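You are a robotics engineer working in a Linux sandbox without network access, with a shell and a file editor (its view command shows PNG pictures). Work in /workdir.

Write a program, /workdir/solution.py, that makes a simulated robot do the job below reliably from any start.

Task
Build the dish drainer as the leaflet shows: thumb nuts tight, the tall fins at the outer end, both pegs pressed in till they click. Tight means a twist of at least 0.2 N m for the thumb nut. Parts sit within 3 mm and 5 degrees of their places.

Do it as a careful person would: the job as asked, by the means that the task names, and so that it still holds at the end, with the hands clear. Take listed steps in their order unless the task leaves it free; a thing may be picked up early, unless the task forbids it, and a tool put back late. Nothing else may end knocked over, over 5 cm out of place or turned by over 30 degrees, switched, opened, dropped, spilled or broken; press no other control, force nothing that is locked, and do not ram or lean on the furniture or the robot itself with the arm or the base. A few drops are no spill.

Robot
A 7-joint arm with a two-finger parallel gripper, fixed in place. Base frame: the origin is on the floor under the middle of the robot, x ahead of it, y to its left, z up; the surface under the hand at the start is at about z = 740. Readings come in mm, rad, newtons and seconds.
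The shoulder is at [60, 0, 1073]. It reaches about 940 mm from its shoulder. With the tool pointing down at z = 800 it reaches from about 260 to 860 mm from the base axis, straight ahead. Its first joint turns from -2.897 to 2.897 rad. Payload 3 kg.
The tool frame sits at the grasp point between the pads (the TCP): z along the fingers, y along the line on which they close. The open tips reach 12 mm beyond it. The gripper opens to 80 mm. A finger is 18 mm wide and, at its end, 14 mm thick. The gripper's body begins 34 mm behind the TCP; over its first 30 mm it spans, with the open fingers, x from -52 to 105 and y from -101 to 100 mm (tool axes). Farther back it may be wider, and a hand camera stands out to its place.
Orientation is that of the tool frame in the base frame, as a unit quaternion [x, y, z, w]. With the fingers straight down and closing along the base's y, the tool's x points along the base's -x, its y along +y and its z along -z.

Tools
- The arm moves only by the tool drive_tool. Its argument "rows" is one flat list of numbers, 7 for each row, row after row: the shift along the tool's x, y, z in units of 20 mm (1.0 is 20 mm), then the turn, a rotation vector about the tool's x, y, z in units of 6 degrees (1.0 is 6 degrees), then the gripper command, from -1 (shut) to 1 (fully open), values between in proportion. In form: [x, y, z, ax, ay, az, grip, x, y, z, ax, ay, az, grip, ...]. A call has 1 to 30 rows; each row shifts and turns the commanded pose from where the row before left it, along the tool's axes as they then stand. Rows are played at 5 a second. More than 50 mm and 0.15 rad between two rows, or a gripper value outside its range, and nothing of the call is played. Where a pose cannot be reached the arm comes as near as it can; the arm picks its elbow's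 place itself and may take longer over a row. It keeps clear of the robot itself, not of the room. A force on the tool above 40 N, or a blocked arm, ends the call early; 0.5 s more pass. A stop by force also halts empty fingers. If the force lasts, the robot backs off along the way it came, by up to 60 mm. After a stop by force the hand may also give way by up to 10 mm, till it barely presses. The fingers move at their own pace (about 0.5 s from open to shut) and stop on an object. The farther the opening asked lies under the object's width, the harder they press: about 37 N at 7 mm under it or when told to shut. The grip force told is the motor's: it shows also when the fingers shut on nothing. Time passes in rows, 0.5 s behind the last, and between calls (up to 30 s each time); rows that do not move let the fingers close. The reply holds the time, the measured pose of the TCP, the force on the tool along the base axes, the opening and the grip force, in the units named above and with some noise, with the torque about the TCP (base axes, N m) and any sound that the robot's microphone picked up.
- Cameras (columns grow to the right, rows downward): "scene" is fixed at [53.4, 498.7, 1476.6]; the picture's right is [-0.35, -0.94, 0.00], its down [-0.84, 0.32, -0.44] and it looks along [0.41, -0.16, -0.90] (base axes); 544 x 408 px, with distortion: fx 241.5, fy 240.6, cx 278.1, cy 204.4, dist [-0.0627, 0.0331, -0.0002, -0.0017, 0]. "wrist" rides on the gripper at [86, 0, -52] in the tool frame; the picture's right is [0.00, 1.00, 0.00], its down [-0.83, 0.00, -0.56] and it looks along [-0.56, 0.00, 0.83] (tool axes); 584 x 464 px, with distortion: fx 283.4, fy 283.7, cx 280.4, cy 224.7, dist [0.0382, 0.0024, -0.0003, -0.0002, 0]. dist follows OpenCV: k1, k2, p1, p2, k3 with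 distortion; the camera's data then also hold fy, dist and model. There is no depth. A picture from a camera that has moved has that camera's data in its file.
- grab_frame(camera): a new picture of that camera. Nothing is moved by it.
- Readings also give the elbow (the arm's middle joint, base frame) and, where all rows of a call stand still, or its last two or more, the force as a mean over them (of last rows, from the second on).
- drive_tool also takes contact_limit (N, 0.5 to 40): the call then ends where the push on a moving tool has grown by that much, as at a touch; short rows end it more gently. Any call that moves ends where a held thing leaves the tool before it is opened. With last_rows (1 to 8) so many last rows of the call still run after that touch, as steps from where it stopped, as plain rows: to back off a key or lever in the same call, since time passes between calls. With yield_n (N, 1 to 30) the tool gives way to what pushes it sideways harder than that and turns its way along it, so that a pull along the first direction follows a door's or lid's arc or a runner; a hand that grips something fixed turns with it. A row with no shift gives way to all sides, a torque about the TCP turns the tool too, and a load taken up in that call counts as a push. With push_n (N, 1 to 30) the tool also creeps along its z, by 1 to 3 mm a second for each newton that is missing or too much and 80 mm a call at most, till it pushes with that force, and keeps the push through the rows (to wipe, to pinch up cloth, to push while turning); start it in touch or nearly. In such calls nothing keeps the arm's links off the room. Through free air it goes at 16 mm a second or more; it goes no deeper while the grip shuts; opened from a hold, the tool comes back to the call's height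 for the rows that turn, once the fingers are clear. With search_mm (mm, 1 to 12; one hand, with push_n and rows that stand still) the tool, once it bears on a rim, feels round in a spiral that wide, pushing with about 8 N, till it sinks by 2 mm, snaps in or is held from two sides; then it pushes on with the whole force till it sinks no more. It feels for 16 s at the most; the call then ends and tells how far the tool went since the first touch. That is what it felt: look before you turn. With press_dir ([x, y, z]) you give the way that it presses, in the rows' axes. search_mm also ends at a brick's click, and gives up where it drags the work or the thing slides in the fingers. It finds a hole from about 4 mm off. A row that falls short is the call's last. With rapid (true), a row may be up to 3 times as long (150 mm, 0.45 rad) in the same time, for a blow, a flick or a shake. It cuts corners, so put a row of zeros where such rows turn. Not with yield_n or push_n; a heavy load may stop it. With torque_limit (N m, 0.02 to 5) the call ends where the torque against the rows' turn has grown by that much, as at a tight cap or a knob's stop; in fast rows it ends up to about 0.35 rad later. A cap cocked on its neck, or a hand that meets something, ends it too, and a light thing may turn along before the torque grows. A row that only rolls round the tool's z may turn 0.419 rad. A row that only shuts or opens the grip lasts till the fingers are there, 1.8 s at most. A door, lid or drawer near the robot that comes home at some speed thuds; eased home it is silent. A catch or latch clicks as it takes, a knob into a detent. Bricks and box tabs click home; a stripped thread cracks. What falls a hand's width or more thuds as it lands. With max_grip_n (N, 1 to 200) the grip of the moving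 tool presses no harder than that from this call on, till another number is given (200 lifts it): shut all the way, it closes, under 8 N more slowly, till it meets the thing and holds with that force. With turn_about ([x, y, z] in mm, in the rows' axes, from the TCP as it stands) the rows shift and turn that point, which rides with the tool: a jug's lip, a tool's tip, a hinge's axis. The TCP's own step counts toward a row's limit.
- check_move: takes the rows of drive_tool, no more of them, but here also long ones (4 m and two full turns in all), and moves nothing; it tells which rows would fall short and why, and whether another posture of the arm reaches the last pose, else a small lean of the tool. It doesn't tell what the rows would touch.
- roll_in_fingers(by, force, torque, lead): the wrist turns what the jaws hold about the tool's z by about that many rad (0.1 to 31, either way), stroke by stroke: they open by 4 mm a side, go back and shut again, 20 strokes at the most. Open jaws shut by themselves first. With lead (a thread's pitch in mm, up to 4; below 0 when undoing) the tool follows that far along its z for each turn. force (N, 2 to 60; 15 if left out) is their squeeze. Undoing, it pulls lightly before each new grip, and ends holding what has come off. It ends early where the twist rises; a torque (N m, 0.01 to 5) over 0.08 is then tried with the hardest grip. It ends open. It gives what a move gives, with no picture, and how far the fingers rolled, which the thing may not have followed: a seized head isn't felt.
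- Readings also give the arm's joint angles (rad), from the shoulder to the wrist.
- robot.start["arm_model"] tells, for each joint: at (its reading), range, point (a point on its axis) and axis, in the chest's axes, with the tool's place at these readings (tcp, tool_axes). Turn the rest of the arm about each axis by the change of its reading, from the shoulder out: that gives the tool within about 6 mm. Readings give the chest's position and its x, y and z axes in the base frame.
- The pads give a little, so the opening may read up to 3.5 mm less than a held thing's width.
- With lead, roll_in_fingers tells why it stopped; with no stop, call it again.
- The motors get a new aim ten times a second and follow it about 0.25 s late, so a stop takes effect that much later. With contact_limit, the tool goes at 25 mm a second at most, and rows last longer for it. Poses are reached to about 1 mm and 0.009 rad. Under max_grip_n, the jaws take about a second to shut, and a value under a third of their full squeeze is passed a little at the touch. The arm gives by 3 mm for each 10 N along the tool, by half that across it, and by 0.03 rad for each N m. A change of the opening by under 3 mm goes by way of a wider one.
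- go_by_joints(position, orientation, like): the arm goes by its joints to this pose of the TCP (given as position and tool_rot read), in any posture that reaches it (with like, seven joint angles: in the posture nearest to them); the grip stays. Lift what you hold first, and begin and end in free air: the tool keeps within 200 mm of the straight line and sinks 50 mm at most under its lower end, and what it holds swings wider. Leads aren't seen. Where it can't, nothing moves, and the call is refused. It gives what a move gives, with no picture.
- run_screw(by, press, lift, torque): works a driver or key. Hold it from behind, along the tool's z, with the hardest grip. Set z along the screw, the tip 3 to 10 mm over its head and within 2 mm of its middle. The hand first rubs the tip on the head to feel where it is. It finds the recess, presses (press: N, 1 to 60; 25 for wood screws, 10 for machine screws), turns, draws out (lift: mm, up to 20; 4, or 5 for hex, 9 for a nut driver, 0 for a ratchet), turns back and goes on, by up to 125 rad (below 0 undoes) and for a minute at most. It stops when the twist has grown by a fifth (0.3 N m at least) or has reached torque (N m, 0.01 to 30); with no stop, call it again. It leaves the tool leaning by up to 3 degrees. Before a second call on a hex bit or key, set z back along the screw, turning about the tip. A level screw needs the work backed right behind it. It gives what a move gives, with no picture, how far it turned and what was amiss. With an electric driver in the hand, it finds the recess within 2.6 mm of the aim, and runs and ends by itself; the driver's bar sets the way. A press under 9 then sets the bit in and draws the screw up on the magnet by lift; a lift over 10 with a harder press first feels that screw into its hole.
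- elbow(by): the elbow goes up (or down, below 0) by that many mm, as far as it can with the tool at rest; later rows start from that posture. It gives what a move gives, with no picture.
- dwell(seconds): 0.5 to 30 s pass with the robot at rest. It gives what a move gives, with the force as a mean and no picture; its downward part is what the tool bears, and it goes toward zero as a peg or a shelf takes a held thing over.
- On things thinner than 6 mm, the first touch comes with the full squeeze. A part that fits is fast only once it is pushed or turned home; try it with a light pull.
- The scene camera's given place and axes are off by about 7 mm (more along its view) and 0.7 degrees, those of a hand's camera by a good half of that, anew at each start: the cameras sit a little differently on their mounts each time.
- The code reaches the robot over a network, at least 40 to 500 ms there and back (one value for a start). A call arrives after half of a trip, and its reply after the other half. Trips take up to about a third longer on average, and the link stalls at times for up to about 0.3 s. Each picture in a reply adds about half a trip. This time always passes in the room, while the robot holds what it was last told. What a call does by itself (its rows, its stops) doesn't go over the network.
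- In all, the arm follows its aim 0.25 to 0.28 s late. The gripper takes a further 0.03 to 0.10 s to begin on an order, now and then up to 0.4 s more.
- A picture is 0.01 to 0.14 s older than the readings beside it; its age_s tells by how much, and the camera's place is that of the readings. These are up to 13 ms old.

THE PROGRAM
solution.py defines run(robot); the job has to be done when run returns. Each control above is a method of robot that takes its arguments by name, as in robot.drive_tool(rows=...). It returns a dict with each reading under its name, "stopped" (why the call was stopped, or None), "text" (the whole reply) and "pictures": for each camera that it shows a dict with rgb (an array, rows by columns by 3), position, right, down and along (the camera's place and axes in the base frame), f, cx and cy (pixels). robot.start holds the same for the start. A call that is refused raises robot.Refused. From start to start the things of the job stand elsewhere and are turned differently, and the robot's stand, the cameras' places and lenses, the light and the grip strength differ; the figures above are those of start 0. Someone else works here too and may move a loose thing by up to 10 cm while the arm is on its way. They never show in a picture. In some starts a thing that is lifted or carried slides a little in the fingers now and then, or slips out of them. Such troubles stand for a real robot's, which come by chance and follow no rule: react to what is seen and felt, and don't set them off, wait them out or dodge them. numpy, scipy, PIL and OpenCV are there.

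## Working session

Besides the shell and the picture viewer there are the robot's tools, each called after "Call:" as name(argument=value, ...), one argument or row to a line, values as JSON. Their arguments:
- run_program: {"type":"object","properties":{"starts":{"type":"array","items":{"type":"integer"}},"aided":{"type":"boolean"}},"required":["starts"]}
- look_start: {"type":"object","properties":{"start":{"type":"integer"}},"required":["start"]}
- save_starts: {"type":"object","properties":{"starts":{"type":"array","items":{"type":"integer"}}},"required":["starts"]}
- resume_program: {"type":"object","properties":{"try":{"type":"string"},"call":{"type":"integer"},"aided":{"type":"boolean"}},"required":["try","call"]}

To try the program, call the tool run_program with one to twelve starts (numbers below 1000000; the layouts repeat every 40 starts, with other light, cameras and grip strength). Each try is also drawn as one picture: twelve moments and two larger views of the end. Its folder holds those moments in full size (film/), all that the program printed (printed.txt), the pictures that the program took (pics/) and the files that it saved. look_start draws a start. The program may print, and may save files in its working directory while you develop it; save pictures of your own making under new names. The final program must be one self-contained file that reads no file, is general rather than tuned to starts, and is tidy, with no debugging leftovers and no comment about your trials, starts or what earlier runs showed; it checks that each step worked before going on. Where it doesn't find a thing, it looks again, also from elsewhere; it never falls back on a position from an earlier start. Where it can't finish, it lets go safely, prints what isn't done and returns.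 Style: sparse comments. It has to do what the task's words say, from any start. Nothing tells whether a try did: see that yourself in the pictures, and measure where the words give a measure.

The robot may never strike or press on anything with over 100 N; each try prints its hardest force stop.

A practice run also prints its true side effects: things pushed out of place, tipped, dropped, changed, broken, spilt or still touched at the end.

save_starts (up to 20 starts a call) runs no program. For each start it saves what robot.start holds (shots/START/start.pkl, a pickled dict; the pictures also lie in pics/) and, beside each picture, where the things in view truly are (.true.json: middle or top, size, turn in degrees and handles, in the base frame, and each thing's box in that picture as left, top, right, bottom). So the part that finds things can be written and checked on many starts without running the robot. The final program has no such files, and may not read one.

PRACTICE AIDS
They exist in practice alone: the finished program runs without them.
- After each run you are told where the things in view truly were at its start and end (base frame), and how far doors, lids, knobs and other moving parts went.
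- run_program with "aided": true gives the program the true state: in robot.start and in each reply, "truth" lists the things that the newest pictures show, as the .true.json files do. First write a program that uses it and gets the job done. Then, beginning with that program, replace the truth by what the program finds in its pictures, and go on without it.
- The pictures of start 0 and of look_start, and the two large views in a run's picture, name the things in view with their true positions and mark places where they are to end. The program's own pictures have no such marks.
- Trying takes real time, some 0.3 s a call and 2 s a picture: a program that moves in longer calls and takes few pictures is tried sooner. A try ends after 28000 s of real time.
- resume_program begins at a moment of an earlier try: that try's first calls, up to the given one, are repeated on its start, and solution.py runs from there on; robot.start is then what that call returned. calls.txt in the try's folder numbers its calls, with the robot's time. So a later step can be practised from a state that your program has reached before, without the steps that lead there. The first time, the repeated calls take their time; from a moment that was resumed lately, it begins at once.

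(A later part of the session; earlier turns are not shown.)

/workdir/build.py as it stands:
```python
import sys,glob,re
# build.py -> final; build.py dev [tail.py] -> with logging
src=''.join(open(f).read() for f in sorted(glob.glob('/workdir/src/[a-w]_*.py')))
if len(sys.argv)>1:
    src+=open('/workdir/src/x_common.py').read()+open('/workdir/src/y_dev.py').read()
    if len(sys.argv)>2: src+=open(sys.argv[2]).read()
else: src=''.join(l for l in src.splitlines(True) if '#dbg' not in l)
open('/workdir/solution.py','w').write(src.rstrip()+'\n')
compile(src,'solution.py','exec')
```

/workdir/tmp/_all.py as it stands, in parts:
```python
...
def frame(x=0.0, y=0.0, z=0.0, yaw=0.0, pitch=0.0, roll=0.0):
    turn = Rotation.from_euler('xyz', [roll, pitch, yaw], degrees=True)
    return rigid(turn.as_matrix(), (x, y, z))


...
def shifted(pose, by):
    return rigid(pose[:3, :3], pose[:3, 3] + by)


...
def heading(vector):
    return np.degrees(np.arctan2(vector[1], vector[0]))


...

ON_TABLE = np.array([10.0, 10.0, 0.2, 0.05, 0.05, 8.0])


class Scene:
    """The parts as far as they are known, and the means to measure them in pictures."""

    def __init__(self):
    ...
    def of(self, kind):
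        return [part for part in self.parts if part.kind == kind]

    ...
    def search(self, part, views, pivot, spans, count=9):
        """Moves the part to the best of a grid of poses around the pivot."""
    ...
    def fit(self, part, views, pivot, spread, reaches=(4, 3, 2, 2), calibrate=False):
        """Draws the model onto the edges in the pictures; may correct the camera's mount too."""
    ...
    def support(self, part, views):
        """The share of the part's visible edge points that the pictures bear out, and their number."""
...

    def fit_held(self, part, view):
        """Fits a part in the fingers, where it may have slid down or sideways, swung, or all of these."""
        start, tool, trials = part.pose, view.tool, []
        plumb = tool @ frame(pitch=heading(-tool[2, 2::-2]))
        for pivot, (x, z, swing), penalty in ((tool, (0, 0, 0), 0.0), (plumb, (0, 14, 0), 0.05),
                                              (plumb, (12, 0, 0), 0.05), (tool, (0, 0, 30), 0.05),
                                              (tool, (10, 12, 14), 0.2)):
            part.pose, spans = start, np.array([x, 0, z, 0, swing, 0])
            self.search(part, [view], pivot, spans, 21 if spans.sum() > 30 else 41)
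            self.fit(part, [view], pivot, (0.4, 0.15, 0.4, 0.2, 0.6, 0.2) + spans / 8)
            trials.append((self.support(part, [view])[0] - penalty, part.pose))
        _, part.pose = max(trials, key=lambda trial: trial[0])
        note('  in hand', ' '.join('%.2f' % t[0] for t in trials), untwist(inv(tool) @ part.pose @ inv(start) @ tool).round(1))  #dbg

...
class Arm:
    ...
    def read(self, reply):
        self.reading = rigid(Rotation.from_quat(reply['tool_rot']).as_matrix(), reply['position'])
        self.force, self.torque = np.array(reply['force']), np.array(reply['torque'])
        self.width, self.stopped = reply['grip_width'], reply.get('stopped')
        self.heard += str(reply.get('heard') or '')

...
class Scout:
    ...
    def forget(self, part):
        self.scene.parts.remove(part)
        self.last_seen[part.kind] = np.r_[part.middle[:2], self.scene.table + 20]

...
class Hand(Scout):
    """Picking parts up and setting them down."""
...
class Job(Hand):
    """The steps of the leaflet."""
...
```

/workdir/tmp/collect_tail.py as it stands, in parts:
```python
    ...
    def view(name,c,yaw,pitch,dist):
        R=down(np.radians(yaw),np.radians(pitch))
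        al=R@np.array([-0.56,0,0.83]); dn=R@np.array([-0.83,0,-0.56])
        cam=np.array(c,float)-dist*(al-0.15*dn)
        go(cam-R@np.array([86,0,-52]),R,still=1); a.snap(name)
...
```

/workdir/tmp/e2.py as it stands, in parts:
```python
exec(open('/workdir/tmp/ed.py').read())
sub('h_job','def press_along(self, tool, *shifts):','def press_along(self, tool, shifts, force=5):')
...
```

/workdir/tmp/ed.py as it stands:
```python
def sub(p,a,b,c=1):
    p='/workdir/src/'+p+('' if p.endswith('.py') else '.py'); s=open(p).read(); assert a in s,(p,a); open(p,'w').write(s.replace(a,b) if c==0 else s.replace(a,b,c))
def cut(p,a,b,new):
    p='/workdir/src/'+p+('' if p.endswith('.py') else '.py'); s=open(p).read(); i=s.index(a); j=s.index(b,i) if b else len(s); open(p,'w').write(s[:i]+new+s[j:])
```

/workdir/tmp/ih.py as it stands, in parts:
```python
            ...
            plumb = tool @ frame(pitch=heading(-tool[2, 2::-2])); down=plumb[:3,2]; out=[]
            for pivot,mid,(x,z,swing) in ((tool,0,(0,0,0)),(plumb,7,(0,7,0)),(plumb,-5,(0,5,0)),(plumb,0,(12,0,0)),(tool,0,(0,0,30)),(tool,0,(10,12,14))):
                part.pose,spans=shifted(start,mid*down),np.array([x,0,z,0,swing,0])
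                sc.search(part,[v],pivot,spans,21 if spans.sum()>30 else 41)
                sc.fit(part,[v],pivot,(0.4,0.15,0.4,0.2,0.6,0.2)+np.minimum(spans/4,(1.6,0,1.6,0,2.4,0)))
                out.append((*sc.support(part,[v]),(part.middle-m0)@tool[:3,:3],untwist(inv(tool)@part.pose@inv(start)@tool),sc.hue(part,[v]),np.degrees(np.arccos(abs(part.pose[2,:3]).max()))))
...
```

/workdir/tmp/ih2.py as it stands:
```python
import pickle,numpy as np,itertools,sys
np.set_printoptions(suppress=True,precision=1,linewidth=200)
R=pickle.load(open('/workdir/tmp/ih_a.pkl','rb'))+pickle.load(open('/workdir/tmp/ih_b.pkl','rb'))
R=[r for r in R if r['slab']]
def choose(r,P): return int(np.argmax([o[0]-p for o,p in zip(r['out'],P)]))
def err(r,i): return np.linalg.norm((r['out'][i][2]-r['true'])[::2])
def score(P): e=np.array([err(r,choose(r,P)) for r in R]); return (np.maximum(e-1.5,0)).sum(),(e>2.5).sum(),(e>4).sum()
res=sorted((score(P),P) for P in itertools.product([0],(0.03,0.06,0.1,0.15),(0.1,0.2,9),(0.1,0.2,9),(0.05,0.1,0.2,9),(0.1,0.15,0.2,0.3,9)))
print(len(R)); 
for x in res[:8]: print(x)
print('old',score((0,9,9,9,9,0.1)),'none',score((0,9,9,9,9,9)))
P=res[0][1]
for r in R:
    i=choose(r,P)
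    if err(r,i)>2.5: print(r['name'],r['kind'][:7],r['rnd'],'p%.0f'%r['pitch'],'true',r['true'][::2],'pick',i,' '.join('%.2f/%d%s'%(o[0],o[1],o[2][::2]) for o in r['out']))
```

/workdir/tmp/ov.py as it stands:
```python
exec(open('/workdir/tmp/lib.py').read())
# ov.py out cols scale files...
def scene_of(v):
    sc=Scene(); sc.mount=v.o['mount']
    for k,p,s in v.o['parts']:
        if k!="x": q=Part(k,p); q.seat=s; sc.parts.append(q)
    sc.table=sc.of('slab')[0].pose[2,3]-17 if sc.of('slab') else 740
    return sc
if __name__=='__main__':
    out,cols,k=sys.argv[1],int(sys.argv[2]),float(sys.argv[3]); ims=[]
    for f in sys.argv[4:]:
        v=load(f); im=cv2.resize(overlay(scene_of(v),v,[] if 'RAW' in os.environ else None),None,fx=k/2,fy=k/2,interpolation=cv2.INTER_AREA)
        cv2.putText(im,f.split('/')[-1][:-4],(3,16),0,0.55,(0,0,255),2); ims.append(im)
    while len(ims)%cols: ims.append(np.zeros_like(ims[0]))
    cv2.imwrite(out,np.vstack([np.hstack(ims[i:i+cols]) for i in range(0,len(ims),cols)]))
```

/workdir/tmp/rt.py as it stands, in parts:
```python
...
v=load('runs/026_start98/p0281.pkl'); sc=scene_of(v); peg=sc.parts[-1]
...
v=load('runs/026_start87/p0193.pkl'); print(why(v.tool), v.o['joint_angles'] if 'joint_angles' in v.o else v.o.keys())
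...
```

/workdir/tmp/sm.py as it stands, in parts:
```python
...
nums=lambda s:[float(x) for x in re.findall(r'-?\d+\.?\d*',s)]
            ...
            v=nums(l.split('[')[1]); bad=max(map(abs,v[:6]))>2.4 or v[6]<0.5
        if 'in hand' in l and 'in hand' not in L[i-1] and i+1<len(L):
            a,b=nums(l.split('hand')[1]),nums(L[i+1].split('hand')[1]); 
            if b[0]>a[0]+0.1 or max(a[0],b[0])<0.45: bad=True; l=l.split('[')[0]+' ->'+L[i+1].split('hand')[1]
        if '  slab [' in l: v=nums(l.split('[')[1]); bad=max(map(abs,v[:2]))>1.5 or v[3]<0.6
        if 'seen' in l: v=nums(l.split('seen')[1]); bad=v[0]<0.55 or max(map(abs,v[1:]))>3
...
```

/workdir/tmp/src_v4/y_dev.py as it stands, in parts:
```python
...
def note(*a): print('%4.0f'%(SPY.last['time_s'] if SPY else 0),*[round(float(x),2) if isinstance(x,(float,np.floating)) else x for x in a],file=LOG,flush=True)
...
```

```bash
cd /workdir; sed -i 's/(tool,0,(10,12,14))):/(tool,0,(10,12,14)),(tool,0,(0,0,0))):/; s/(0.4,0.15,0.4,0.2,0.6,0.2)+np.minimum(spans\/4,(1.6,0,1.6,0,2.4,0)))/(0.4,0.15,0.4,0.2,0.6,0.2)+np.minimum(spans\/4+(len(out)==6)*9,(1.6,0,1.6,0,2.4,0)))/' tmp/ih.py; export OMP_NUM_THREADS=1; python3 tmp/ih.py a 024 025 & python3 tmp/ih.py b 026 027; wait; sed -i "s/(0.1,0.15,0.2,0.3,9)))/(0.1,0.15,0.2,0.3,9),(0.02,0.05,0.1,9)))/; s/print('old'.*/print(score((0,.12,9,.12,.1,.2,.05)),score((0,.12,9,.12,.1,.2,9)),score((0,.12,9,9,.1,.2,.05)))/; s/R=\[r for r in R if r\['slab'\]\]/R=[r for r in R if r['slab'] and r['name'][:3] not in('104',) and r['name'] not in('110 751','110 759','110 767','110 775')]/" tmp/ih2.py; python3 tmp/ih2.py
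```

```text
157
298
446
((np.float64(32.240338233973986), np.int64(10), np.int64(5)), (0, 0.1, 0.1, 9, 0.1, 0.2, 0.1))
((np.float64(32.39017317461288), np.int64(10), np.int64(4)), (0, 0.1, 0.1, 9, 0.1, 0.2, 0.05))
((np.float64(33.25952827554302), np.int64(11), np.int64(5)), (0, 0.1, 0.1, 0.2, 0.1, 0.2, 0.1))
((np.float64(33.40936321618191), np.int64(11), np.int64(4)), (0, 0.1, 0.1, 0.2, 0.1, 0.2, 0.05))
((np.float64(33.487338108152954), np.int64(11), np.int64(5)), (0, 0.15, 0.1, 9, 0.1, 0.2, 0.1))
((np.float64(34.49111378582773), np.int64(9), np.int64(3)), (0, 0.1, 0.2, 0.2, 0.05, 0.15, 0.05))
((np.float64(34.49111378582773), np.int64(9), np.int64(3)), (0, 0.1, 0.2, 9, 0.05, 0.15, 0.05))
((np.float64(34.49111378582773), np.int64(9), np.int64(3)), (0, 0.1, 9, 0.2, 0.05, 0.15, 0.05))
(np.float64(40.66726909883101), np.int64(11), np.int64(5)) (np.float64(58.618747133745366), np.int64(14), np.int64(7)) (np.float64(35.568025583314935), np.int64(9), np.int64(4))
t82 644 holder 0 p-0 true [-0.1 -0.3] pick 2 0.45/109[ 0.2 -0.2] 0.45/109[ 0.2 -0.2] 0.62/101[-0.4 -3.4] 0.43/109[-1.  -0.3] 0.46/109[ 0.2 -0.2] 0.56/113[-1.7  1.1] 0.41/109[-0.9 -0.6]
t86 717 peg 1 p0 true [-0.6  5.1] pick 1 0.70/64[-0.  0.] 0.98/64[0.6 2.9] 0.73/62[-0.1  0.2] 0.97/61[2.8 0.1] 0.88/65[1.2 0. ] 0.95/65[-1.1  4.8] 0.91/64[1.  0.8]
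t88 724 holder 0 p36 true [ 4.7 -2.8] pick 0 0.86/51[ 0.9 -0.7] 0.70/57[1.5 2.1] 0.90/51[ 0.9 -0.7] 0.95/55[ 2.5 -2.4] 0.94/54[ 2.  -0.9] 0.98/53[1.7 0.4] 0.83/52[ 1.  -0.7]
t89 658 holder 0 p24 true [ 2.1 -1.7] pick 0 0.91/65[ 0.1 -0.2] 0.91/65[ 0.1 -0.2] 0.91/65[ 0.1 -0.2] 0.92/65[ 0.2 -0.2] 0.91/65[ 0.1 -0.2] 0.77/84[ 2.5 -4.2] 0.96/96[ 0.5 -0.8]
100 366 divider 0 p-78 true [-1.2 -0.6] pick 2 0.60/72[-0.4 -0.4] 0.96/74[-3.7  1.2] 0.97/74[-3.1  0.9] 0.57/72[-0.2 -0.8] 0.64/72[-0.4 -0.4] 0.99/74[-4.3  1.5] 0.97/74[-3.6  1.2]
100 526 peg 1 p6 true [ 3.  -5.3] pick 0 0.90/69[-0.3 -0.1] 0.99/68[-0.1 -1.3] 0.99/68[-0.  -1.3] 0.81/69[-1.2 -0. ] 0.88/69[-0.3 -0. ] 0.97/67[ 1.1 -2.5] 0.99/67[ 0.7 -2.1]
t93 114 tall fi 0 p12 true [-2.5  1.4] pick 2 0.31/68[ 0. -0.] 0.58/67[ 2.7 13.1] 0.59/66[-1.  -4.5] 0.50/66[-3.   0.6] 0.58/64[7.7 5.1] 0.67/66[7.3 7.1] 0.38/72[1.7 1.8]
t93 548 divider 0 p-66 true [ 0.2 -1.2] pick 1 0.71/55[-0.2 -0.2] 0.89/44[-3.6  1.5] 0.78/55[-0.5 -0. ] 0.77/48[-0.4 -0.8] 0.67/55[-0.2 -0.2] 0.86/43[-3.2  1.2] 0.69/55[-0.4  0. ]
109 650 short f 0 p-0 true [-1.8 -0.3] pick 0 0.74/72[0.9 0. ] 0.78/72[ 1.  -0.9] 0.76/72[ 1.  -0.9] 0.83/66[ 1.3 -0.2] 0.74/72[ 0.8 -0.1] 0.83/69[ 1.2 -0.6] 0.83/66[ 1.3 -0.3]
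110 742 holder 1 p30 true [ 7.6 -9.6] pick 4 0.18/105[0.1 0. ] 0.33/112[3.4 5.8] 0.58/69[-3.2 -5.6] 0.39/101[ 4.7 -2.7] 0.78/58[ 7.4 -5. ] 0.76/94[-12.7  -3.5] 0.17/104[ 0.3 -0.2]
```

```bash
cd /workdir; cat > tmp/e3.py <<'E'
exec(open('/workdir/tmp/ed.py').read())
cut('d_scene','    def fit_held(','''        _, part.pose = max(trials, key=lambda trial: trial[0])
        note('  in hand''','''    def fit_held(self, part, view):
        """Fits a part in the fingers; the simplest slip that explains the picture is preferred."""
        start, tool, trials = part.pose, view.tool, []
        plumb = tool @ frame(pitch=heading(-tool[2, 2::-2]))
        for sag, (x, z, swing), (loose_x, loose_z, loose_swing), penalty in SLIPS:
            part.pose = shifted(start, sag * plumb[:3, 2])
            self.search(part, [view], plumb, (x, 0, z, 0, swing, 0), 21 if x else 41)
            self.fit(part, [view], plumb, (loose_x, 0.15, loose_z, 0.2, loose_swing, 0.2))
            trials.append((self.support(part, [view])[0] - penalty, part.pose))
''')
sub('d_scene','''0.05, 0.05, 8.0])
''','''0.05, 0.05, 8.0])
# Ways to slip in the fingers: the sag, the spans to search, the play of the fit, and a penalty.
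SLIPS = ((0, (0, 0, 0), (0.4, 0.4, 0.6), 0.0), (0, (0, 0, 0), (2, 2, 3), 0.05),
         (7, (0, 7, 0), (0.4, 2, 0.6), 0.1), (0, (0, 0, 30), (0.4, 0.4, 3), 0.08),
         (0, (10, 12, 14), (2, 2, 3), 0.17))
''')
# summary tool for the new log lines
s=open('/workdir/tmp/sm.py').read()
i=s.index("        if 'in hand' in l"); j=s.index("        if '  slab [' in l")
s=s[:i]+"        if 'in hand' in l:\n            v=nums(l.split('hand')[1]); bad=len(v)==11 and (max(v[:5])<0.45 or max(map(abs,v[5:]))>2.5)\n"+s[j:]
open('/workdir/tmp/sm.py','w').write(s)
E
python3 tmp/e3.py; cat > tmp/upset_tail.py <<'E'

# exercises the paths for parts that are found again in their seats
import random as _r
_fin=Job.finish; _press=Hand.press; _done=set()
def finish(self,part,seat):
    n=sum(p.seat is not None for p in self.scene.of(part.kind)); key=(part.kind,n)
    if key not in _done and key in(('nut',0),('rail',1),('tall fin',1),('holder',0),('divider',0),('peg',0),('peg',1)):
        _done.add(key); note('  WARN TEST forget',key); self.forget(part); return
    _fin(self,part,seat)
    if key not in _done and key==('nut',1) and part in self.scene.parts:
        _done.add(key); note('  WARN TEST forget tight'); self.forget(part); self.counts['second tries']=2
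def press(self):
    if 'p' not in _done: _done.add('p'); note('  WARN TEST no press'); return
    _press(self)
_lg=Hand.let_go
def let_go(self,opening,stop=None):
    _lg(self,opening,None)
Job.finish=finish; Hand.press=press; Hand.let_go=let_go
_ss=seat_stops
E
python3 build.py dev tmp/upset_tail.py
```

```text
(no output)
```

Call:
run_program(
  starts=[84,109,114,115,116,117,118,119,120,121,122,123],
  aided=true,
)

```text
start 84: the program ran to its end; ended at 225 s after 117 calls; force stops 0; side effects: none; picture: runs/028_start84/film.png
truly, at the start (base frame, mm): drainer slab middle [391.0, 440.0, 765.0], turned -38.0 degrees; notched rail middle [158.0, 396.0, 751.0], turned -76.0 degrees; notched rail middle [323.0, 181.0, 751.0], turned -47.0 degrees; tall plate fin middle [194.0, 836.0, 795.0], turned -79.0 degrees; tall plate fin middle [214.0, 736.0, 795.0], turned -79.0 degrees; tall plate fin middle [221.0, 703.0, 795.0], turned -79.0 degrees; short plate fin middle [200.0, 803.0, 779.0], turned -79.0 degrees; short plate fin middle [207.0, 769.0, 779.0], turned -79.0 degrees; short plate fin middle [227.0, 669.0, 779.0], turned -79.0 degrees; cutlery holder middle [801.0, 222.0, 781.0], turned -126.0 degrees; cutlery divider middle [501.0, 185.0, 809.0], turned -51.0 degrees; thumb nut middle [9.0, 521.0, 748.0], turned 143.0 degrees; thumb nut middle [99.0, 597.0, 748.0], turned -82.0 degrees; thumb nut middle [445.0, 23.0, 748.0], turned -130.0 degrees; thumb nut middle [588.0, -56.0, 748.0], turned -75.0 degrees; drying peg middle [536.0, 141.0, 808.0], turned 129.0 degrees
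truly, at the end (base frame, mm): drainer slab middle [391.0, 440.0, 765.0], turned -38.0 degrees; notched rail middle [158.0, 396.0, 751.0], turned -76.0 degrees; notched rail middle [323.0, 181.0, 751.0], turned -47.0 degrees; tall plate fin middle [194.0, 836.0, 795.0], turned -79.0 degrees; tall plate fin middle [214.0, 736.0, 795.0], turned -79.0 degrees; tall plate fin middle [221.0, 703.0, 795.0], turned -79.0 degrees; short plate fin middle [200.0, 803.0, 779.0], turned -79.0 degrees; short plate fin middle [207.0, 769.0, 779.0], turned -79.0 degrees; short plate fin middle [227.0, 669.0, 779.0], turned -79.0 degrees; cutlery holder middle [801.0, 222.0, 781.0], turned -126.0 degrees; cutlery divider middle [501.0, 185.0, 809.0], turned -51.0 degrees; thumb nut middle [9.0, 521.0, 748.0], turned 143.0 degrees; thumb nut middle [99.0, 597.0, 748.0], turned -82.0 degrees; thumb nut middle [445.0, 23.0, 748.0], turned -130.0 degrees; thumb nut middle [588.0, -56.0, 748.0], turned -75.0 degrees; drying peg middle [536.0, 141.0, 808.0], turned 129.0 degrees
Stopped: a tall fin was not found.
Not done: rail, rail, nut, nut, nut, nut, tall fin, tall fin, tall fin, short fin, short fin, short fin, holder, divider, peg, peg

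start 109: the program ran to its end; ended at 2095 s after 1088 calls; force stops 0; side effects: none; picture: runs/028_start109/film.png
truly, at the start (base frame, mm): drainer slab middle [504.0, 346.0, 765.0], turned -51.0 degrees; notched rail middle [226.0, 318.0, 751.0], turned -41.0 degrees; notched rail middle [485.0, 96.0, 751.0], turned -51.0 degrees; tall plate fin middle [255.0, 707.0, 795.0], turned -61.0 degrees; tall plate fin middle [305.0, 618.0, 795.0], turned -61.0 degrees; tall plate fin middle [321.0, 588.0, 795.0], turned -61.0 degrees; short plate fin middle [271.0, 677.0, 779.0], turned -61.0 degrees; short plate fin middle [288.0, 647.0, 779.0], turned -61.0 degrees; short plate fin middle [338.0, 558.0, 779.0], turned -61.0 degrees; cutlery holder middle [778.0, 160.0, 781.0], turned -33.0 degrees; cutlery divider middle [626.0, 100.0, 809.0], turned -53.0 degrees; thumb nut middle [568.0, -35.0, 748.0], turned 54.0 degrees; thumb nut middle [727.0, -99.0, 748.0], turned -102.0 degrees; drying peg middle [660.0, 56.0, 808.0], turned 127.0 degrees; drying peg middle [694.0, 11.0, 808.0], turned 127.0 degrees; fin holder middle [296.0, 633.0, 752.0], turned -61.0 degrees
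truly, at the end (base frame, mm): drainer slab middle [502.0, 343.0, 765.0], turned -51.0 degrees; notched rail middle [422.0, 371.0, 768.0], turned -51.0 degrees; notched rail middle [491.0, 428.0, 768.0], turned 129.0 degrees; tall plate fin middle [448.0, 409.0, 806.0], turned -51.0 degrees; tall plate fin middle [431.0, 431.0, 806.0], turned -51.0 degrees; tall plate fin middle [414.0, 451.0, 806.0], turned -51.0 degrees; short plate fin middle [499.0, 347.0, 790.0], turned -51.0 degrees; short plate fin middle [482.0, 368.0, 790.0], turned -51.0 degrees; short plate fin middle [465.0, 389.0, 790.0], turned -51.0 degrees; cutlery holder middle [611.0, 270.0, 798.0], turned 129.0 degrees; cutlery divider middle [610.0, 270.0, 812.0], turned -51.0 degrees; thumb nut middle [557.0, 347.0, 787.0], turned -167.0 degrees; thumb nut middle [488.0, 290.0, 787.0], turned -43.0 degrees; drying peg middle [572.0, 193.0, 807.0], turned 136.0 degrees; drying peg middle [524.0, 251.0, 807.0], turned 159.0 degrees; peg holder middle [660.0, 56.0, 758.0], turned -53.0 degrees
Trying again: the nut could not be picked up.
Trying again: the peg could not be picked up.
The drainer is built.

start 114: the program ran to its end; ended at 1856 s after 990 calls; force stops 0; side effects: none; picture: runs/028_start114/film.png
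truly, at the start (base frame, mm): drainer slab middle [511.0, 417.0, 765.0], turned -46.0 degrees; notched rail middle [324.0, 228.0, 751.0], turned 134.0 degrees; notched rail middle [394.0, 304.0, 751.0], turned 158.0 degrees; tall plate fin middle [138.0, 655.0, 795.0], turned -31.0 degrees; tall plate fin middle [225.0, 602.0, 795.0], turned -31.0 degrees; tall plate fin middle [255.0, 584.0, 795.0], turned -31.0 degrees; short plate fin middle [167.0, 637.0, 779.0], turned -31.0 degrees; short plate fin middle [196.0, 620.0, 779.0], turned -31.0 degrees; short plate fin middle [284.0, 567.0, 779.0], turned -31.0 degrees; cutlery holder middle [755.0, 179.0, 781.0], turned -39.0 degrees; cutlery divider middle [625.0, 119.0, 809.0], turned -67.0 degrees; thumb nut middle [189.0, 450.0, 748.0], turned -55.0 degrees; thumb nut middle [91.0, 481.0, 748.0], turned 149.0 degrees; thumb nut middle [432.0, 86.0, 748.0], turned -84.0 degrees; thumb nut middle [619.0, -75.0, 748.0], turned 163.0 degrees; drying peg middle [646.0, 68.0, 808.0], turned 113.0 degrees
truly, at the end (base frame, mm): drainer slab middle [512.0, 417.0, 765.0], turned -47.0 degrees; notched rail middle [429.0, 439.0, 768.0], turned 134.0 degrees; notched rail middle [495.0, 500.0, 768.0], turned -47.0 degrees; tall plate fin middle [453.0, 479.0, 806.0], turned -47.0 degrees; tall plate fin middle [434.0, 498.0, 806.0], turned -47.0 degrees; tall plate fin middle [416.0, 518.0, 806.0], turned -47.0 degrees; short plate fin middle [490.0, 440.0, 790.0], turned -47.0 degrees; short plate fin middle [471.0, 460.0, 790.0], turned -47.0 degrees; short plate fin middle [508.0, 421.0, 790.0], turned -47.0 degrees; cutlery holder middle [626.0, 352.0, 798.0], turned 133.0 degrees; cutlery divider middle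 [626.0, 352.0, 812.0], turned -47.0 degrees; thumb nut middle [501.0, 363.0, 787.0], turned 90.0 degrees; thumb nut middle [567.0, 425.0, 787.0], turned 167.0 degrees; drying peg middle [592.0, 272.0, 807.0], turned 125.0 degrees; drying peg middle [540.0, 326.0, 807.0], turned 149.0 degrees; dish drainer leaflet middle [697.0, 550.0, 873.0], turned -45.0 degrees
Trying again: the rail could not be picked up.
Trying again: the nut could not be picked up.
Trying again: the short fin slipped out of the fingers.
Trying again: the peg could not be picked up.
Trying again: the peg did not click.
The drainer is built.

start 115: the program ran to its end; ended at 1553 s after 918 calls; force stops 0; side effects: none; picture: runs/028_start115/film.png
truly, at the start (base frame, mm): drainer slab middle [588.0, 138.0, 765.0], turned -92.0 degrees; notched rail middle [348.0, 134.0, 751.0], turned 100.0 degrees; notched rail middle [454.0, 193.0, 751.0], turned 91.0 degrees; tall plate fin middle [579.0, 574.0, 795.0], turned -74.0 degrees; tall plate fin middle [607.0, 476.0, 795.0], turned -74.0 degrees; tall plate fin middle [616.0, 444.0, 795.0], turned -74.0 degrees; short plate fin middle [588.0, 542.0, 779.0], turned -74.0 degrees; short plate fin middle [598.0, 509.0, 779.0], turned -74.0 degrees; short plate fin middle [625.0, 411.0, 779.0], turned -74.0 degrees; cutlery holder middle [726.0, -286.0, 781.0], turned 112.0 degrees; cutlery divider middle [520.0, -157.0, 809.0], turned -102.0 degrees; thumb nut middle [378.0, 450.0, 748.0], turned 149.0 degrees; thumb nut middle [353.0, 516.0, 748.0], turned -117.0 degrees; thumb nut middle [418.0, -3.0, 748.0], turned 52.0 degrees; thumb nut middle [386.0, -255.0, 748.0], turned 137.0 degrees; drying peg middle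 [508.0, -212.0, 808.0], turned 78.0 degrees
truly, at the end (base frame, mm): drainer slab middle [586.0, 135.0, 765.0], turned -92.0 degrees; notched rail middle [634.0, 206.0, 768.0], turned 88.0 degrees; notched rail middle [544.0, 209.0, 768.0], turned 88.0 degrees; tall plate fin middle [589.0, 221.0, 806.0], turned -92.0 degrees; tall plate fin middle [591.0, 248.0, 806.0], turned -92.0 degrees; tall plate fin middle [591.0, 275.0, 806.0], turned -92.0 degrees; short plate fin middle [586.0, 140.0, 790.0], turned -92.0 degrees; short plate fin middle [587.0, 167.0, 790.0], turned -92.0 degrees; short plate fin middle [588.0, 194.0, 790.0], turned -92.0 degrees; cutlery holder middle [619.0, 9.0, 798.0], turned -92.0 degrees; cutlery divider middle [619.0, 9.0, 812.0], turned -93.0 degrees; thumb nut middle [630.0, 101.0, 787.0], turned 170.0 degrees; thumb nut middle [540.0, 105.0, 787.0], turned 37.0 degrees; drying peg middle [538.0, -24.0, 807.0], turned 103.0 degrees; drying peg middle [541.0, 52.0, 807.0], turned 118.0 degrees; peg holder middle [508.0, -212.0, 758.0], turned -102.0 degrees
Trying again: the nut could not be picked up.
The drainer is built.

start 116: the program ran to its end; ended at 2153 s after 1138 calls; force stops 0; side effects: none; picture: runs/028_start116/film.png
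truly, at the start (base frame, mm): drainer slab middle [545.0, 285.0, 765.0], turned -44.0 degrees; notched rail middle [327.0, 250.0, 751.0], turned 138.0 degrees; notched rail middle [399.0, 104.0, 751.0], turned -47.0 degrees; tall plate fin middle [218.0, 615.0, 795.0], turned -63.0 degrees; tall plate fin middle [264.0, 524.0, 795.0], turned -63.0 degrees; tall plate fin middle [280.0, 494.0, 795.0], turned -63.0 degrees; short plate fin middle [233.0, 584.0, 779.0], turned -63.0 degrees; short plate fin middle [249.0, 554.0, 779.0], turned -63.0 degrees; short plate fin middle [295.0, 463.0, 779.0], turned -63.0 degrees; cutlery holder middle [843.0, 180.0, 781.0], turned 120.0 degrees; cutlery divider middle [569.0, 55.0, 809.0], turned -44.0 degrees; thumb nut middle [205.0, 399.0, 748.0], turned -149.0 degrees; thumb nut middle [110.0, 423.0, 748.0], turned 135.0 degrees; thumb nut middle [551.0, -58.0, 748.0], turned 38.0 degrees; thumb nut middle [810.0, -108.0, 748.0], turned -86.0 degrees; drying peg middle [609.0, 15.0, 808.0], turned 136.0 degrees
truly, at the end (base frame, mm): drainer slab middle [544.0, 284.0, 765.0], turned -43.0 degrees; notched rail middle [461.0, 301.0, 768.0], turned 137.0 degrees; notched rail middle [523.0, 366.0, 768.0], turned 137.0 degrees; tall plate fin middle [482.0, 343.0, 806.0], turned -44.0 degrees; tall plate fin middle [462.0, 361.0, 806.0], turned -44.0 degrees; tall plate fin middle [443.0, 380.0, 806.0], turned -44.0 degrees; short plate fin middle [541.0, 287.0, 790.0], turned -44.0 degrees; short plate fin middle [521.0, 306.0, 790.0], turned -44.0 degrees; short plate fin middle [501.0, 324.0, 790.0], turned -44.0 degrees; cutlery holder middle [661.0, 227.0, 798.0], turned -43.0 degrees; cutlery divider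 middle [661.0, 228.0, 812.0], turned -43.0 degrees; thumb nut middle [598.0, 295.0, 787.0], turned 143.0 degrees; thumb nut middle [447.0, 437.0, 787.0], turned 97.0 degrees; thumb nut middle [536.0, 229.0, 787.0], turned 30.0 degrees; thumb nut middle [385.0, 372.0, 787.0], turned -63.0 degrees; drying peg middle [632.0, 144.0, 807.0], turned 140.0 degrees
Trying again: the nut could not be picked up.
Trying again: the peg could not be picked up.
The drainer is built.

start 117: the program ran to its end; ended at 1757 s after 864 calls; force stops 0; side effects: none; picture: runs/028_start117/film.png
truly, at the start (base frame, mm): drainer slab middle [541.0, 342.0, 765.0], turned -41.0 degrees; notched rail middle [403.0, 174.0, 751.0], turned -50.0 degrees; notched rail middle [474.0, 192.0, 751.0], turned -43.0 degrees; tall plate fin middle [260.0, 674.0, 795.0], turned -55.0 degrees; tall plate fin middle [319.0, 590.0, 795.0], turned -55.0 degrees; tall plate fin middle [338.0, 562.0, 795.0], turned -55.0 degrees; short plate fin middle [280.0, 646.0, 779.0], turned -55.0 degrees; short plate fin middle [299.0, 618.0, 779.0], turned -55.0 degrees; short plate fin middle [358.0, 534.0, 779.0], turned -55.0 degrees; cutlery holder middle [870.0, 169.0, 781.0], turned -131.0 degrees; cutlery divider middle [727.0, 125.0, 809.0], turned -35.0 degrees; thumb nut middle [229.0, 468.0, 748.0], turned -59.0 degrees; thumb nut middle [71.0, 472.0, 748.0], turned 124.0 degrees; thumb nut middle [721.0, 29.0, 748.0], turned 67.0 degrees; thumb nut middle [510.0, 34.0, 748.0], turned -128.0 degrees; drying peg middle [773.0, 93.0, 808.0], turned 145.0 degrees
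truly, at the end (base frame, mm): drainer slab middle [537.0, 339.0, 765.0], turned -40.0 degrees; notched rail middle [452.0, 351.0, 768.0], turned -40.0 degrees; notched rail middle [510.0, 420.0, 768.0], turned 140.0 degrees; tall plate fin middle [471.0, 395.0, 806.0], turned -40.0 degrees; tall plate fin middle [450.0, 411.0, 806.0], turned -40.0 degrees; tall plate fin middle [430.0, 429.0, 806.0], turned -40.0 degrees; short plate fin middle [512.0, 360.0, 790.0], turned -40.0 degrees; short plate fin middle [491.0, 377.0, 790.0], turned -40.0 degrees; short plate fin middle [533.0, 342.0, 790.0], turned -40.0 degrees; cutlery holder middle [874.0, 168.0, 781.0], turned -132.0 degrees; cutlery divider middle [727.0, 125.0, 809.0], turned -35.0 degrees; thumb nut middle [532.0, 284.0, 787.0], turned -112.0 degrees; thumb nut middle [374.0, 419.0, 787.0], turned 92.0 degrees; thumb nut middle [590.0, 353.0, 787.0], turned 9.0 degrees; thumb nut middle [432.0, 487.0, 787.0], turned -90.0 degrees; drying peg middle [773.0, 93.0, 808.0], turned 145.0 degrees
Trying again: the nut could not be picked up.
Trying again: something has been moved.
Trying again: the holder could not be picked up.
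Trying again: the holder could not be picked up.
Trying again: the holder could not be picked up.
Stopped: no way was found to pick up the holder.
Not done: holder, divider, peg, peg

start 118: the program ran to its end; ended at 1758 s after 932 calls; force stops 0; side effects: none; picture: runs/028_start118/film.png
truly, at the start (base frame, mm): drainer slab middle [507.0, 476.0, 765.0], turned -40.0 degrees; notched rail middle [318.0, 391.0, 751.0], turned -73.0 degrees; notched rail middle [394.0, 180.0, 751.0], turned 135.0 degrees; tall plate fin middle [168.0, 794.0, 795.0], turned -46.0 degrees; tall plate fin middle [239.0, 720.0, 795.0], turned -46.0 degrees; tall plate fin middle [262.0, 696.0, 795.0], turned -46.0 degrees; short plate fin middle [191.0, 769.0, 779.0], turned -46.0 degrees; short plate fin middle [215.0, 745.0, 779.0], turned -46.0 degrees; short plate fin middle [286.0, 671.0, 779.0], turned -46.0 degrees; cutlery holder middle [463.0, 233.0, 781.0], turned -62.0 degrees; cutlery divider middle [685.0, 256.0, 809.0], turned -51.0 degrees; thumb nut middle [116.0, 529.0, 748.0], turned 137.0 degrees; thumb nut middle [632.0, 156.0, 748.0], turned 114.0 degrees; thumb nut middle [781.0, -4.0, 748.0], turned -178.0 degrees; drying peg middle [721.0, 212.0, 808.0], turned 129.0 degrees; drying peg middle [756.0, 169.0, 808.0], turned 129.0 degrees
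truly, at the end (base frame, mm): drainer slab middle [507.0, 478.0, 765.0], turned -40.0 degrees; notched rail middle [423.0, 491.0, 768.0], turned -40.0 degrees; notched rail middle [481.0, 559.0, 768.0], turned 140.0 degrees; tall plate fin middle [442.0, 533.0, 806.0], turned -40.0 degrees; tall plate fin middle [421.0, 551.0, 806.0], turned -40.0 degrees; tall plate fin middle [400.0, 568.0, 806.0], turned -40.0 degrees; short plate fin middle [503.0, 481.0, 790.0], turned -40.0 degrees; short plate fin middle [482.0, 499.0, 790.0], turned -40.0 degrees; short plate fin middle [462.0, 516.0, 790.0], turned -40.0 degrees; cutlery holder middle [627.0, 427.0, 798.0], turned -40.0 degrees; cutlery divider middle [626.0, 428.0, 812.0], turned -40.0 degrees; thumb nut middle [560.0, 492.0, 787.0], turned -124.0 degrees; thumb nut middle [502.0, 423.0, 787.0], turned 109.0 degrees; drying peg middle [544.0, 391.0, 807.0], turned 154.0 degrees; drying peg middle [602.0, 343.0, 807.0], turned 140.0 degrees; peg holder middle [721.0, 212.0, 758.0], turned -51.0 degrees
Trying again: the nut could not be picked up.
Trying again: the arm was stopped on its way.
The drainer is built.

start 119: the program ran to its end; ended at 1581 s after 867 calls; force stops 0; side effects: none; picture: runs/028_start119/film.png
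truly, at the start (base frame, mm): drainer slab middle [637.0, 99.0, 765.0], turned -89.0 degrees; notched rail middle [444.0, 194.0, 751.0], turned 53.0 degrees; notched rail middle [396.0, -151.0, 751.0], turned 81.0 degrees; tall plate fin middle [620.0, 543.0, 795.0], turned -94.0 degrees; tall plate fin middle [613.0, 441.0, 795.0], turned -94.0 degrees; tall plate fin middle [610.0, 407.0, 795.0], turned -94.0 degrees; short plate fin middle [617.0, 509.0, 779.0], turned -94.0 degrees; short plate fin middle [615.0, 475.0, 779.0], turned -94.0 degrees; short plate fin middle [608.0, 374.0, 779.0], turned -94.0 degrees; cutlery holder middle [788.0, -307.0, 781.0], turned -37.0 degrees; cutlery divider middle [548.0, -195.0, 809.0], turned -73.0 degrees; thumb nut middle [435.0, 344.0, 748.0], turned 122.0 degrees; thumb nut middle [392.0, 510.0, 748.0], turned 69.0 degrees; thumb nut middle [467.0, -257.0, 748.0], turned -155.0 degrees; thumb nut middle [468.0, -355.0, 748.0], turned -82.0 degrees; drying peg middle [565.0, -249.0, 808.0], turned 107.0 degrees
truly, at the end (base frame, mm): drainer slab middle [636.0, 98.0, 765.0], turned -90.0 degrees; notched rail middle [590.0, 170.0, 768.0], turned 91.0 degrees; notched rail middle [681.0, 170.0, 768.0], turned 90.0 degrees; tall plate fin middle [636.0, 184.0, 806.0], turned -90.0 degrees; tall plate fin middle [635.0, 211.0, 806.0], turned -90.0 degrees; tall plate fin middle [635.0, 238.0, 807.0], turned -90.0 degrees; short plate fin middle [636.0, 103.0, 790.0], turned -90.0 degrees; short plate fin middle [636.0, 130.0, 790.0], turned -90.0 degrees; short plate fin middle [636.0, 157.0, 790.0], turned -90.0 degrees; cutlery holder middle [676.0, -26.0, 798.0], turned 90.0 degrees; cutlery divider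 middle [676.0, -25.0, 812.0], turned -90.0 degrees; thumb nut middle [681.0, 66.0, 787.0], turned -177.0 degrees; thumb nut middle [591.0, 66.0, 787.0], turned -62.0 degrees; drying peg middle [596.0, -62.0, 807.0], turned 135.0 degrees; drying peg middle [595.0, 13.0, 807.0], turned 135.0 degrees; peg holder middle [565.0, -249.0, 758.0], turned -73.0 degrees
Trying again: the nut could not be picked up.
Trying again: the peg could not be picked up.
The drainer is built.

start 120: the program ran to its end; ended at 1970 s after 1180 calls; force stops 0; side effects: none; picture: runs/028_start120/film.png
truly, at the start (base frame, mm): drainer slab middle [415.0, 458.0, 765.0], turned 143.0 degrees; notched rail middle [291.0, 363.0, 751.0], turned 136.0 degrees; notched rail middle [400.0, 175.0, 751.0], turned 127.0 degrees; tall plate fin middle [135.0, 809.0, 795.0], turned -56.0 degrees; tall plate fin middle [191.0, 724.0, 795.0], turned -56.0 degrees; tall plate fin middle [210.0, 695.0, 795.0], turned -56.0 degrees; short plate fin middle [154.0, 780.0, 779.0], turned -56.0 degrees; short plate fin middle [229.0, 667.0, 779.0], turned -56.0 degrees; cutlery holder middle [776.0, 243.0, 781.0], turned -51.0 degrees; cutlery divider middle [547.0, 211.0, 809.0], turned -51.0 degrees; thumb nut middle [141.0, 447.0, 748.0], turned -35.0 degrees; thumb nut middle [577.0, 67.0, 748.0], turned 40.0 degrees; thumb nut middle [532.0, 26.0, 748.0], turned 5.0 degrees; drying peg middle [583.0, 167.0, 808.0], turned 129.0 degrees; drying peg middle [618.0, 124.0, 808.0], turned 129.0 degrees; peg holder middle [583.0, 167.0, 758.0], turned -51.0 degrees
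truly, at the end (base frame, mm): drainer slab middle [414.0, 457.0, 765.0], turned 143.0 degrees; notched rail middle [444.0, 378.0, 768.0], turned 143.0 degrees; notched rail middle [499.0, 449.0, 768.0], turned 143.0 degrees; tall plate fin middle [482.0, 405.0, 806.0], turned -37.0 degrees; tall plate fin middle [504.0, 389.0, 806.0], turned -37.0 degrees; tall plate fin middle [525.0, 372.0, 806.0], turned -37.0 degrees; short plate fin middle [417.0, 453.0, 790.0], turned -38.0 degrees; short plate fin middle [439.0, 437.0, 790.0], turned -38.0 degrees; short plate fin middle [461.0, 421.0, 790.0], turned -38.0 degrees; cutlery holder middle [292.0, 502.0, 798.0], turned 143.0 degrees; cutlery divider middle [291.0, 502.0, 812.0], turned -37.0 degrees; thumb nut middle [527.0, 314.0, 787.0], turned -97.0 degrees; thumb nut middle [582.0, 386.0, 787.0], turned 14.0 degrees; thumb nut middle [362.0, 440.0, 787.0], turned 37.0 degrees; thumb nut middle [416.0, 512.0, 787.0], turned 17.0 degrees; drying peg middle [372.0, 541.0, 807.0], turned 173.0 degrees
Trying again: the nut could not be picked up.
Trying again: the peg could not be picked up.
The drainer is built.

start 121: the program ran to its end; ended at 2089 s after 1185 calls; force stops 0; side effects: none; picture: runs/028_start121/film.png
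truly, at the start (base frame, mm): drainer slab middle [548.0, 362.0, 765.0], turned -39.0 degrees; notched rail middle [34.0, 507.0, 751.0], turned 139.0 degrees; notched rail middle [480.0, 86.0, 751.0], turned 122.0 degrees; tall plate fin middle [222.0, 628.0, 795.0], turned -34.0 degrees; tall plate fin middle [307.0, 572.0, 795.0], turned -34.0 degrees; tall plate fin middle [335.0, 553.0, 795.0], turned -34.0 degrees; short plate fin middle [250.0, 610.0, 779.0], turned -34.0 degrees; short plate fin middle [279.0, 591.0, 779.0], turned -34.0 degrees; short plate fin middle [364.0, 535.0, 779.0], turned -34.0 degrees; cutlery holder middle [800.0, 190.0, 781.0], turned -51.0 degrees; cutlery divider middle [718.0, 89.0, 809.0], turned -49.0 degrees; thumb nut middle [219.0, 330.0, 748.0], turned -85.0 degrees; thumb nut middle [150.0, 540.0, 748.0], turned -74.0 degrees; thumb nut middle [638.0, 113.0, 748.0], turned -24.0 degrees; thumb nut middle [643.0, -86.0, 748.0], turned 160.0 degrees; drying peg middle [755.0, 47.0, 808.0], turned 131.0 degrees
truly, at the end (base frame, mm): drainer slab middle [548.0, 360.0, 765.0], turned -39.0 degrees; notched rail middle [464.0, 371.0, 768.0], turned 141.0 degrees; notched rail middle [520.0, 440.0, 768.0], turned -39.0 degrees; tall plate fin middle [482.0, 414.0, 806.0], turned -39.0 degrees; tall plate fin middle [461.0, 431.0, 806.0], turned -39.0 degrees; tall plate fin middle [440.0, 448.0, 806.0], turned -39.0 degrees; short plate fin middle [523.0, 380.0, 790.0], turned -39.0 degrees; short plate fin middle [502.0, 397.0, 790.0], turned -39.0 degrees; short plate fin middle [544.0, 363.0, 790.0], turned -39.0 degrees; cutlery holder middle [669.0, 311.0, 798.0], turned -39.0 degrees; cutlery divider middle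 [669.0, 311.0, 812.0], turned -39.0 degrees; thumb nut middle [440.0, 505.0, 787.0], turned -91.0 degrees; thumb nut middle [601.0, 375.0, 787.0], turned 144.0 degrees; thumb nut middle [545.0, 305.0, 787.0], turned 33.0 degrees; thumb nut middle [383.0, 435.0, 787.0], turned -156.0 degrees; drying peg middle [589.0, 273.0, 807.0], turned 156.0 degrees
Trying again: something has been moved.
Trying again: the nut could not be picked up.
Trying again: something has been moved.
Trying again: the short fin slipped out of the fingers.
Trying again: the short fin slipped out of the fingers.
Trying again: the peg could not be picked up.
The drainer is built.

start 122: the program ran to its end; ended at 1563 s after 920 calls; force stops 0; side effects: none; picture: runs/028_start122/film.png
truly, at the start (base frame, mm): drainer slab middle [398.0, 372.0, 765.0], turned -45.0 degrees; notched rail middle [110.0, 390.0, 751.0], turned 150.0 degrees; notched rail middle [308.0, 209.0, 751.0], turned 115.0 degrees; tall plate fin middle [121.0, 713.0, 795.0], turned -30.0 degrees; tall plate fin middle [209.0, 662.0, 795.0], turned -30.0 degrees; tall plate fin middle [239.0, 645.0, 795.0], turned -30.0 degrees; short plate fin middle [150.0, 696.0, 779.0], turned -30.0 degrees; short plate fin middle [180.0, 679.0, 779.0], turned -30.0 degrees; short plate fin middle [269.0, 629.0, 779.0], turned -30.0 degrees; cutlery holder middle [788.0, 148.0, 781.0], turned 105.0 degrees; cutlery divider middle [587.0, 121.0, 809.0], turned -51.0 degrees; thumb nut middle [122.0, 536.0, 748.0], turned -64.0 degrees; thumb nut middle [53.0, 542.0, 748.0], turned 82.0 degrees; thumb nut middle [499.0, 99.0, 748.0], turned 80.0 degrees; thumb nut middle [531.0, 36.0, 748.0], turned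 -34.0 degrees; drying peg middle [623.0, 78.0, 808.0], turned 129.0 degrees
truly, at the end (base frame, mm): drainer slab middle [396.0, 369.0, 765.0], turned -44.0 degrees; notched rail middle [313.0, 388.0, 768.0], turned 135.0 degrees; notched rail middle [376.0, 452.0, 768.0], turned 136.0 degrees; tall plate fin middle [335.0, 429.0, 806.0], turned -44.0 degrees; tall plate fin middle [316.0, 448.0, 806.0], turned -44.0 degrees; tall plate fin middle [296.0, 467.0, 806.0], turned -44.0 degrees; short plate fin middle [393.0, 373.0, 790.0], turned -44.0 degrees; short plate fin middle [373.0, 392.0, 790.0], turned -44.0 degrees; short plate fin middle [354.0, 411.0, 790.0], turned -44.0 degrees; cutlery holder middle [511.0, 309.0, 798.0], turned 136.0 degrees; cutlery divider middle [512.0, 308.0, 812.0], turned -44.0 degrees; thumb nut middle [302.0, 524.0, 787.0], turned -79.0 degrees; thumb nut middle [239.0, 460.0, 787.0], turned 44.0 degrees; thumb nut middle [451.0, 379.0, 787.0], turned 99.0 degrees; thumb nut middle [388.0, 314.0, 787.0], turned -44.0 degrees; drying peg middle [428.0, 280.0, 807.0], turned 166.0 degrees
Trying again: something has been moved.
Trying again: the nut could not be picked up.
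The drainer is built.

start 123: the program ran to its end; ended at 1629 s after 937 calls; force stops 1, the hardest at 40 N; side effects: none; picture: runs/028_start123/film.png
truly, at the start (base frame, mm): drainer slab middle [538.0, -8.0, 765.0], turned -87.0 degrees; notched rail middle [363.0, 113.0, 751.0], turned 95.0 degrees; notched rail middle [358.0, -243.0, 751.0], turned -91.0 degrees; tall plate fin middle [571.0, 429.0, 795.0], turned -106.0 degrees; tall plate fin middle [543.0, 331.0, 795.0], turned -106.0 degrees; tall plate fin middle [533.0, 299.0, 795.0], turned -106.0 degrees; short plate fin middle [562.0, 397.0, 779.0], turned -106.0 degrees; short plate fin middle [552.0, 364.0, 779.0], turned -106.0 degrees; short plate fin middle [524.0, 266.0, 779.0], turned -106.0 degrees; cutlery holder middle [692.0, -393.0, 781.0], turned 170.0 degrees; cutlery divider middle [433.0, -269.0, 809.0], turned -59.0 degrees; thumb nut middle [337.0, 259.0, 748.0], turned -20.0 degrees; thumb nut middle [336.0, 352.0, 748.0], turned 175.0 degrees; thumb nut middle [316.0, -329.0, 748.0], turned 111.0 degrees; thumb nut middle [348.0, -454.0, 748.0], turned -162.0 degrees; drying peg middle [462.0, -317.0, 808.0], turned 121.0 degrees
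truly, at the end (base frame, mm): drainer slab middle [537.0, -9.0, 765.0], turned -87.0 degrees; notched rail middle [489.0, 61.0, 768.0], turned 93.0 degrees; notched rail middle [578.0, 65.0, 768.0], turned 93.0 degrees; tall plate fin middle [533.0, 76.0, 806.0], turned -88.0 degrees; tall plate fin middle [532.0, 103.0, 806.0], turned -88.0 degrees; tall plate fin middle [530.0, 130.0, 806.0], turned -88.0 degrees; short plate fin middle [537.0, -4.0, 790.0], turned -88.0 degrees; short plate fin middle [535.0, 23.0, 790.0], turned -88.0 degrees; short plate fin middle [535.0, 50.0, 790.0], turned -88.0 degrees; cutlery holder middle [581.0, -133.0, 798.0], turned -87.0 degrees; cutlery divider middle [581.0, -133.0, 812.0], turned -87.0 degrees; thumb nut middle [494.0, -43.0, 787.0], turned 94.0 degrees; thumb nut middle [583.0, -39.0, 787.0], turned -148.0 degrees; drying peg middle [499.0, -96.0, 807.0], turned 138.0 degrees; drying peg middle [503.0, -172.0, 807.0], turned 137.0 degrees; peg holder middle [462.0, -317.0, 758.0], turned -59.0 degrees
Trying again: the nut could not be picked up.
Trying again: the arm was stopped on its way.
Trying again: the arm was stopped on its way.
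Trying again: the arm was stopped on its way.
Trying again: the arm was stopped on its way.
Trying again: the arm was stopped on its way.
Trying again: the arm was stopped on its way.
Trying again: the arm was stopped on its way.
Trying again: the arm was stopped on its way.
Trying again: the arm was stopped on its way.
Trying again: the peg could not be picked up.
The drainer is built.
```

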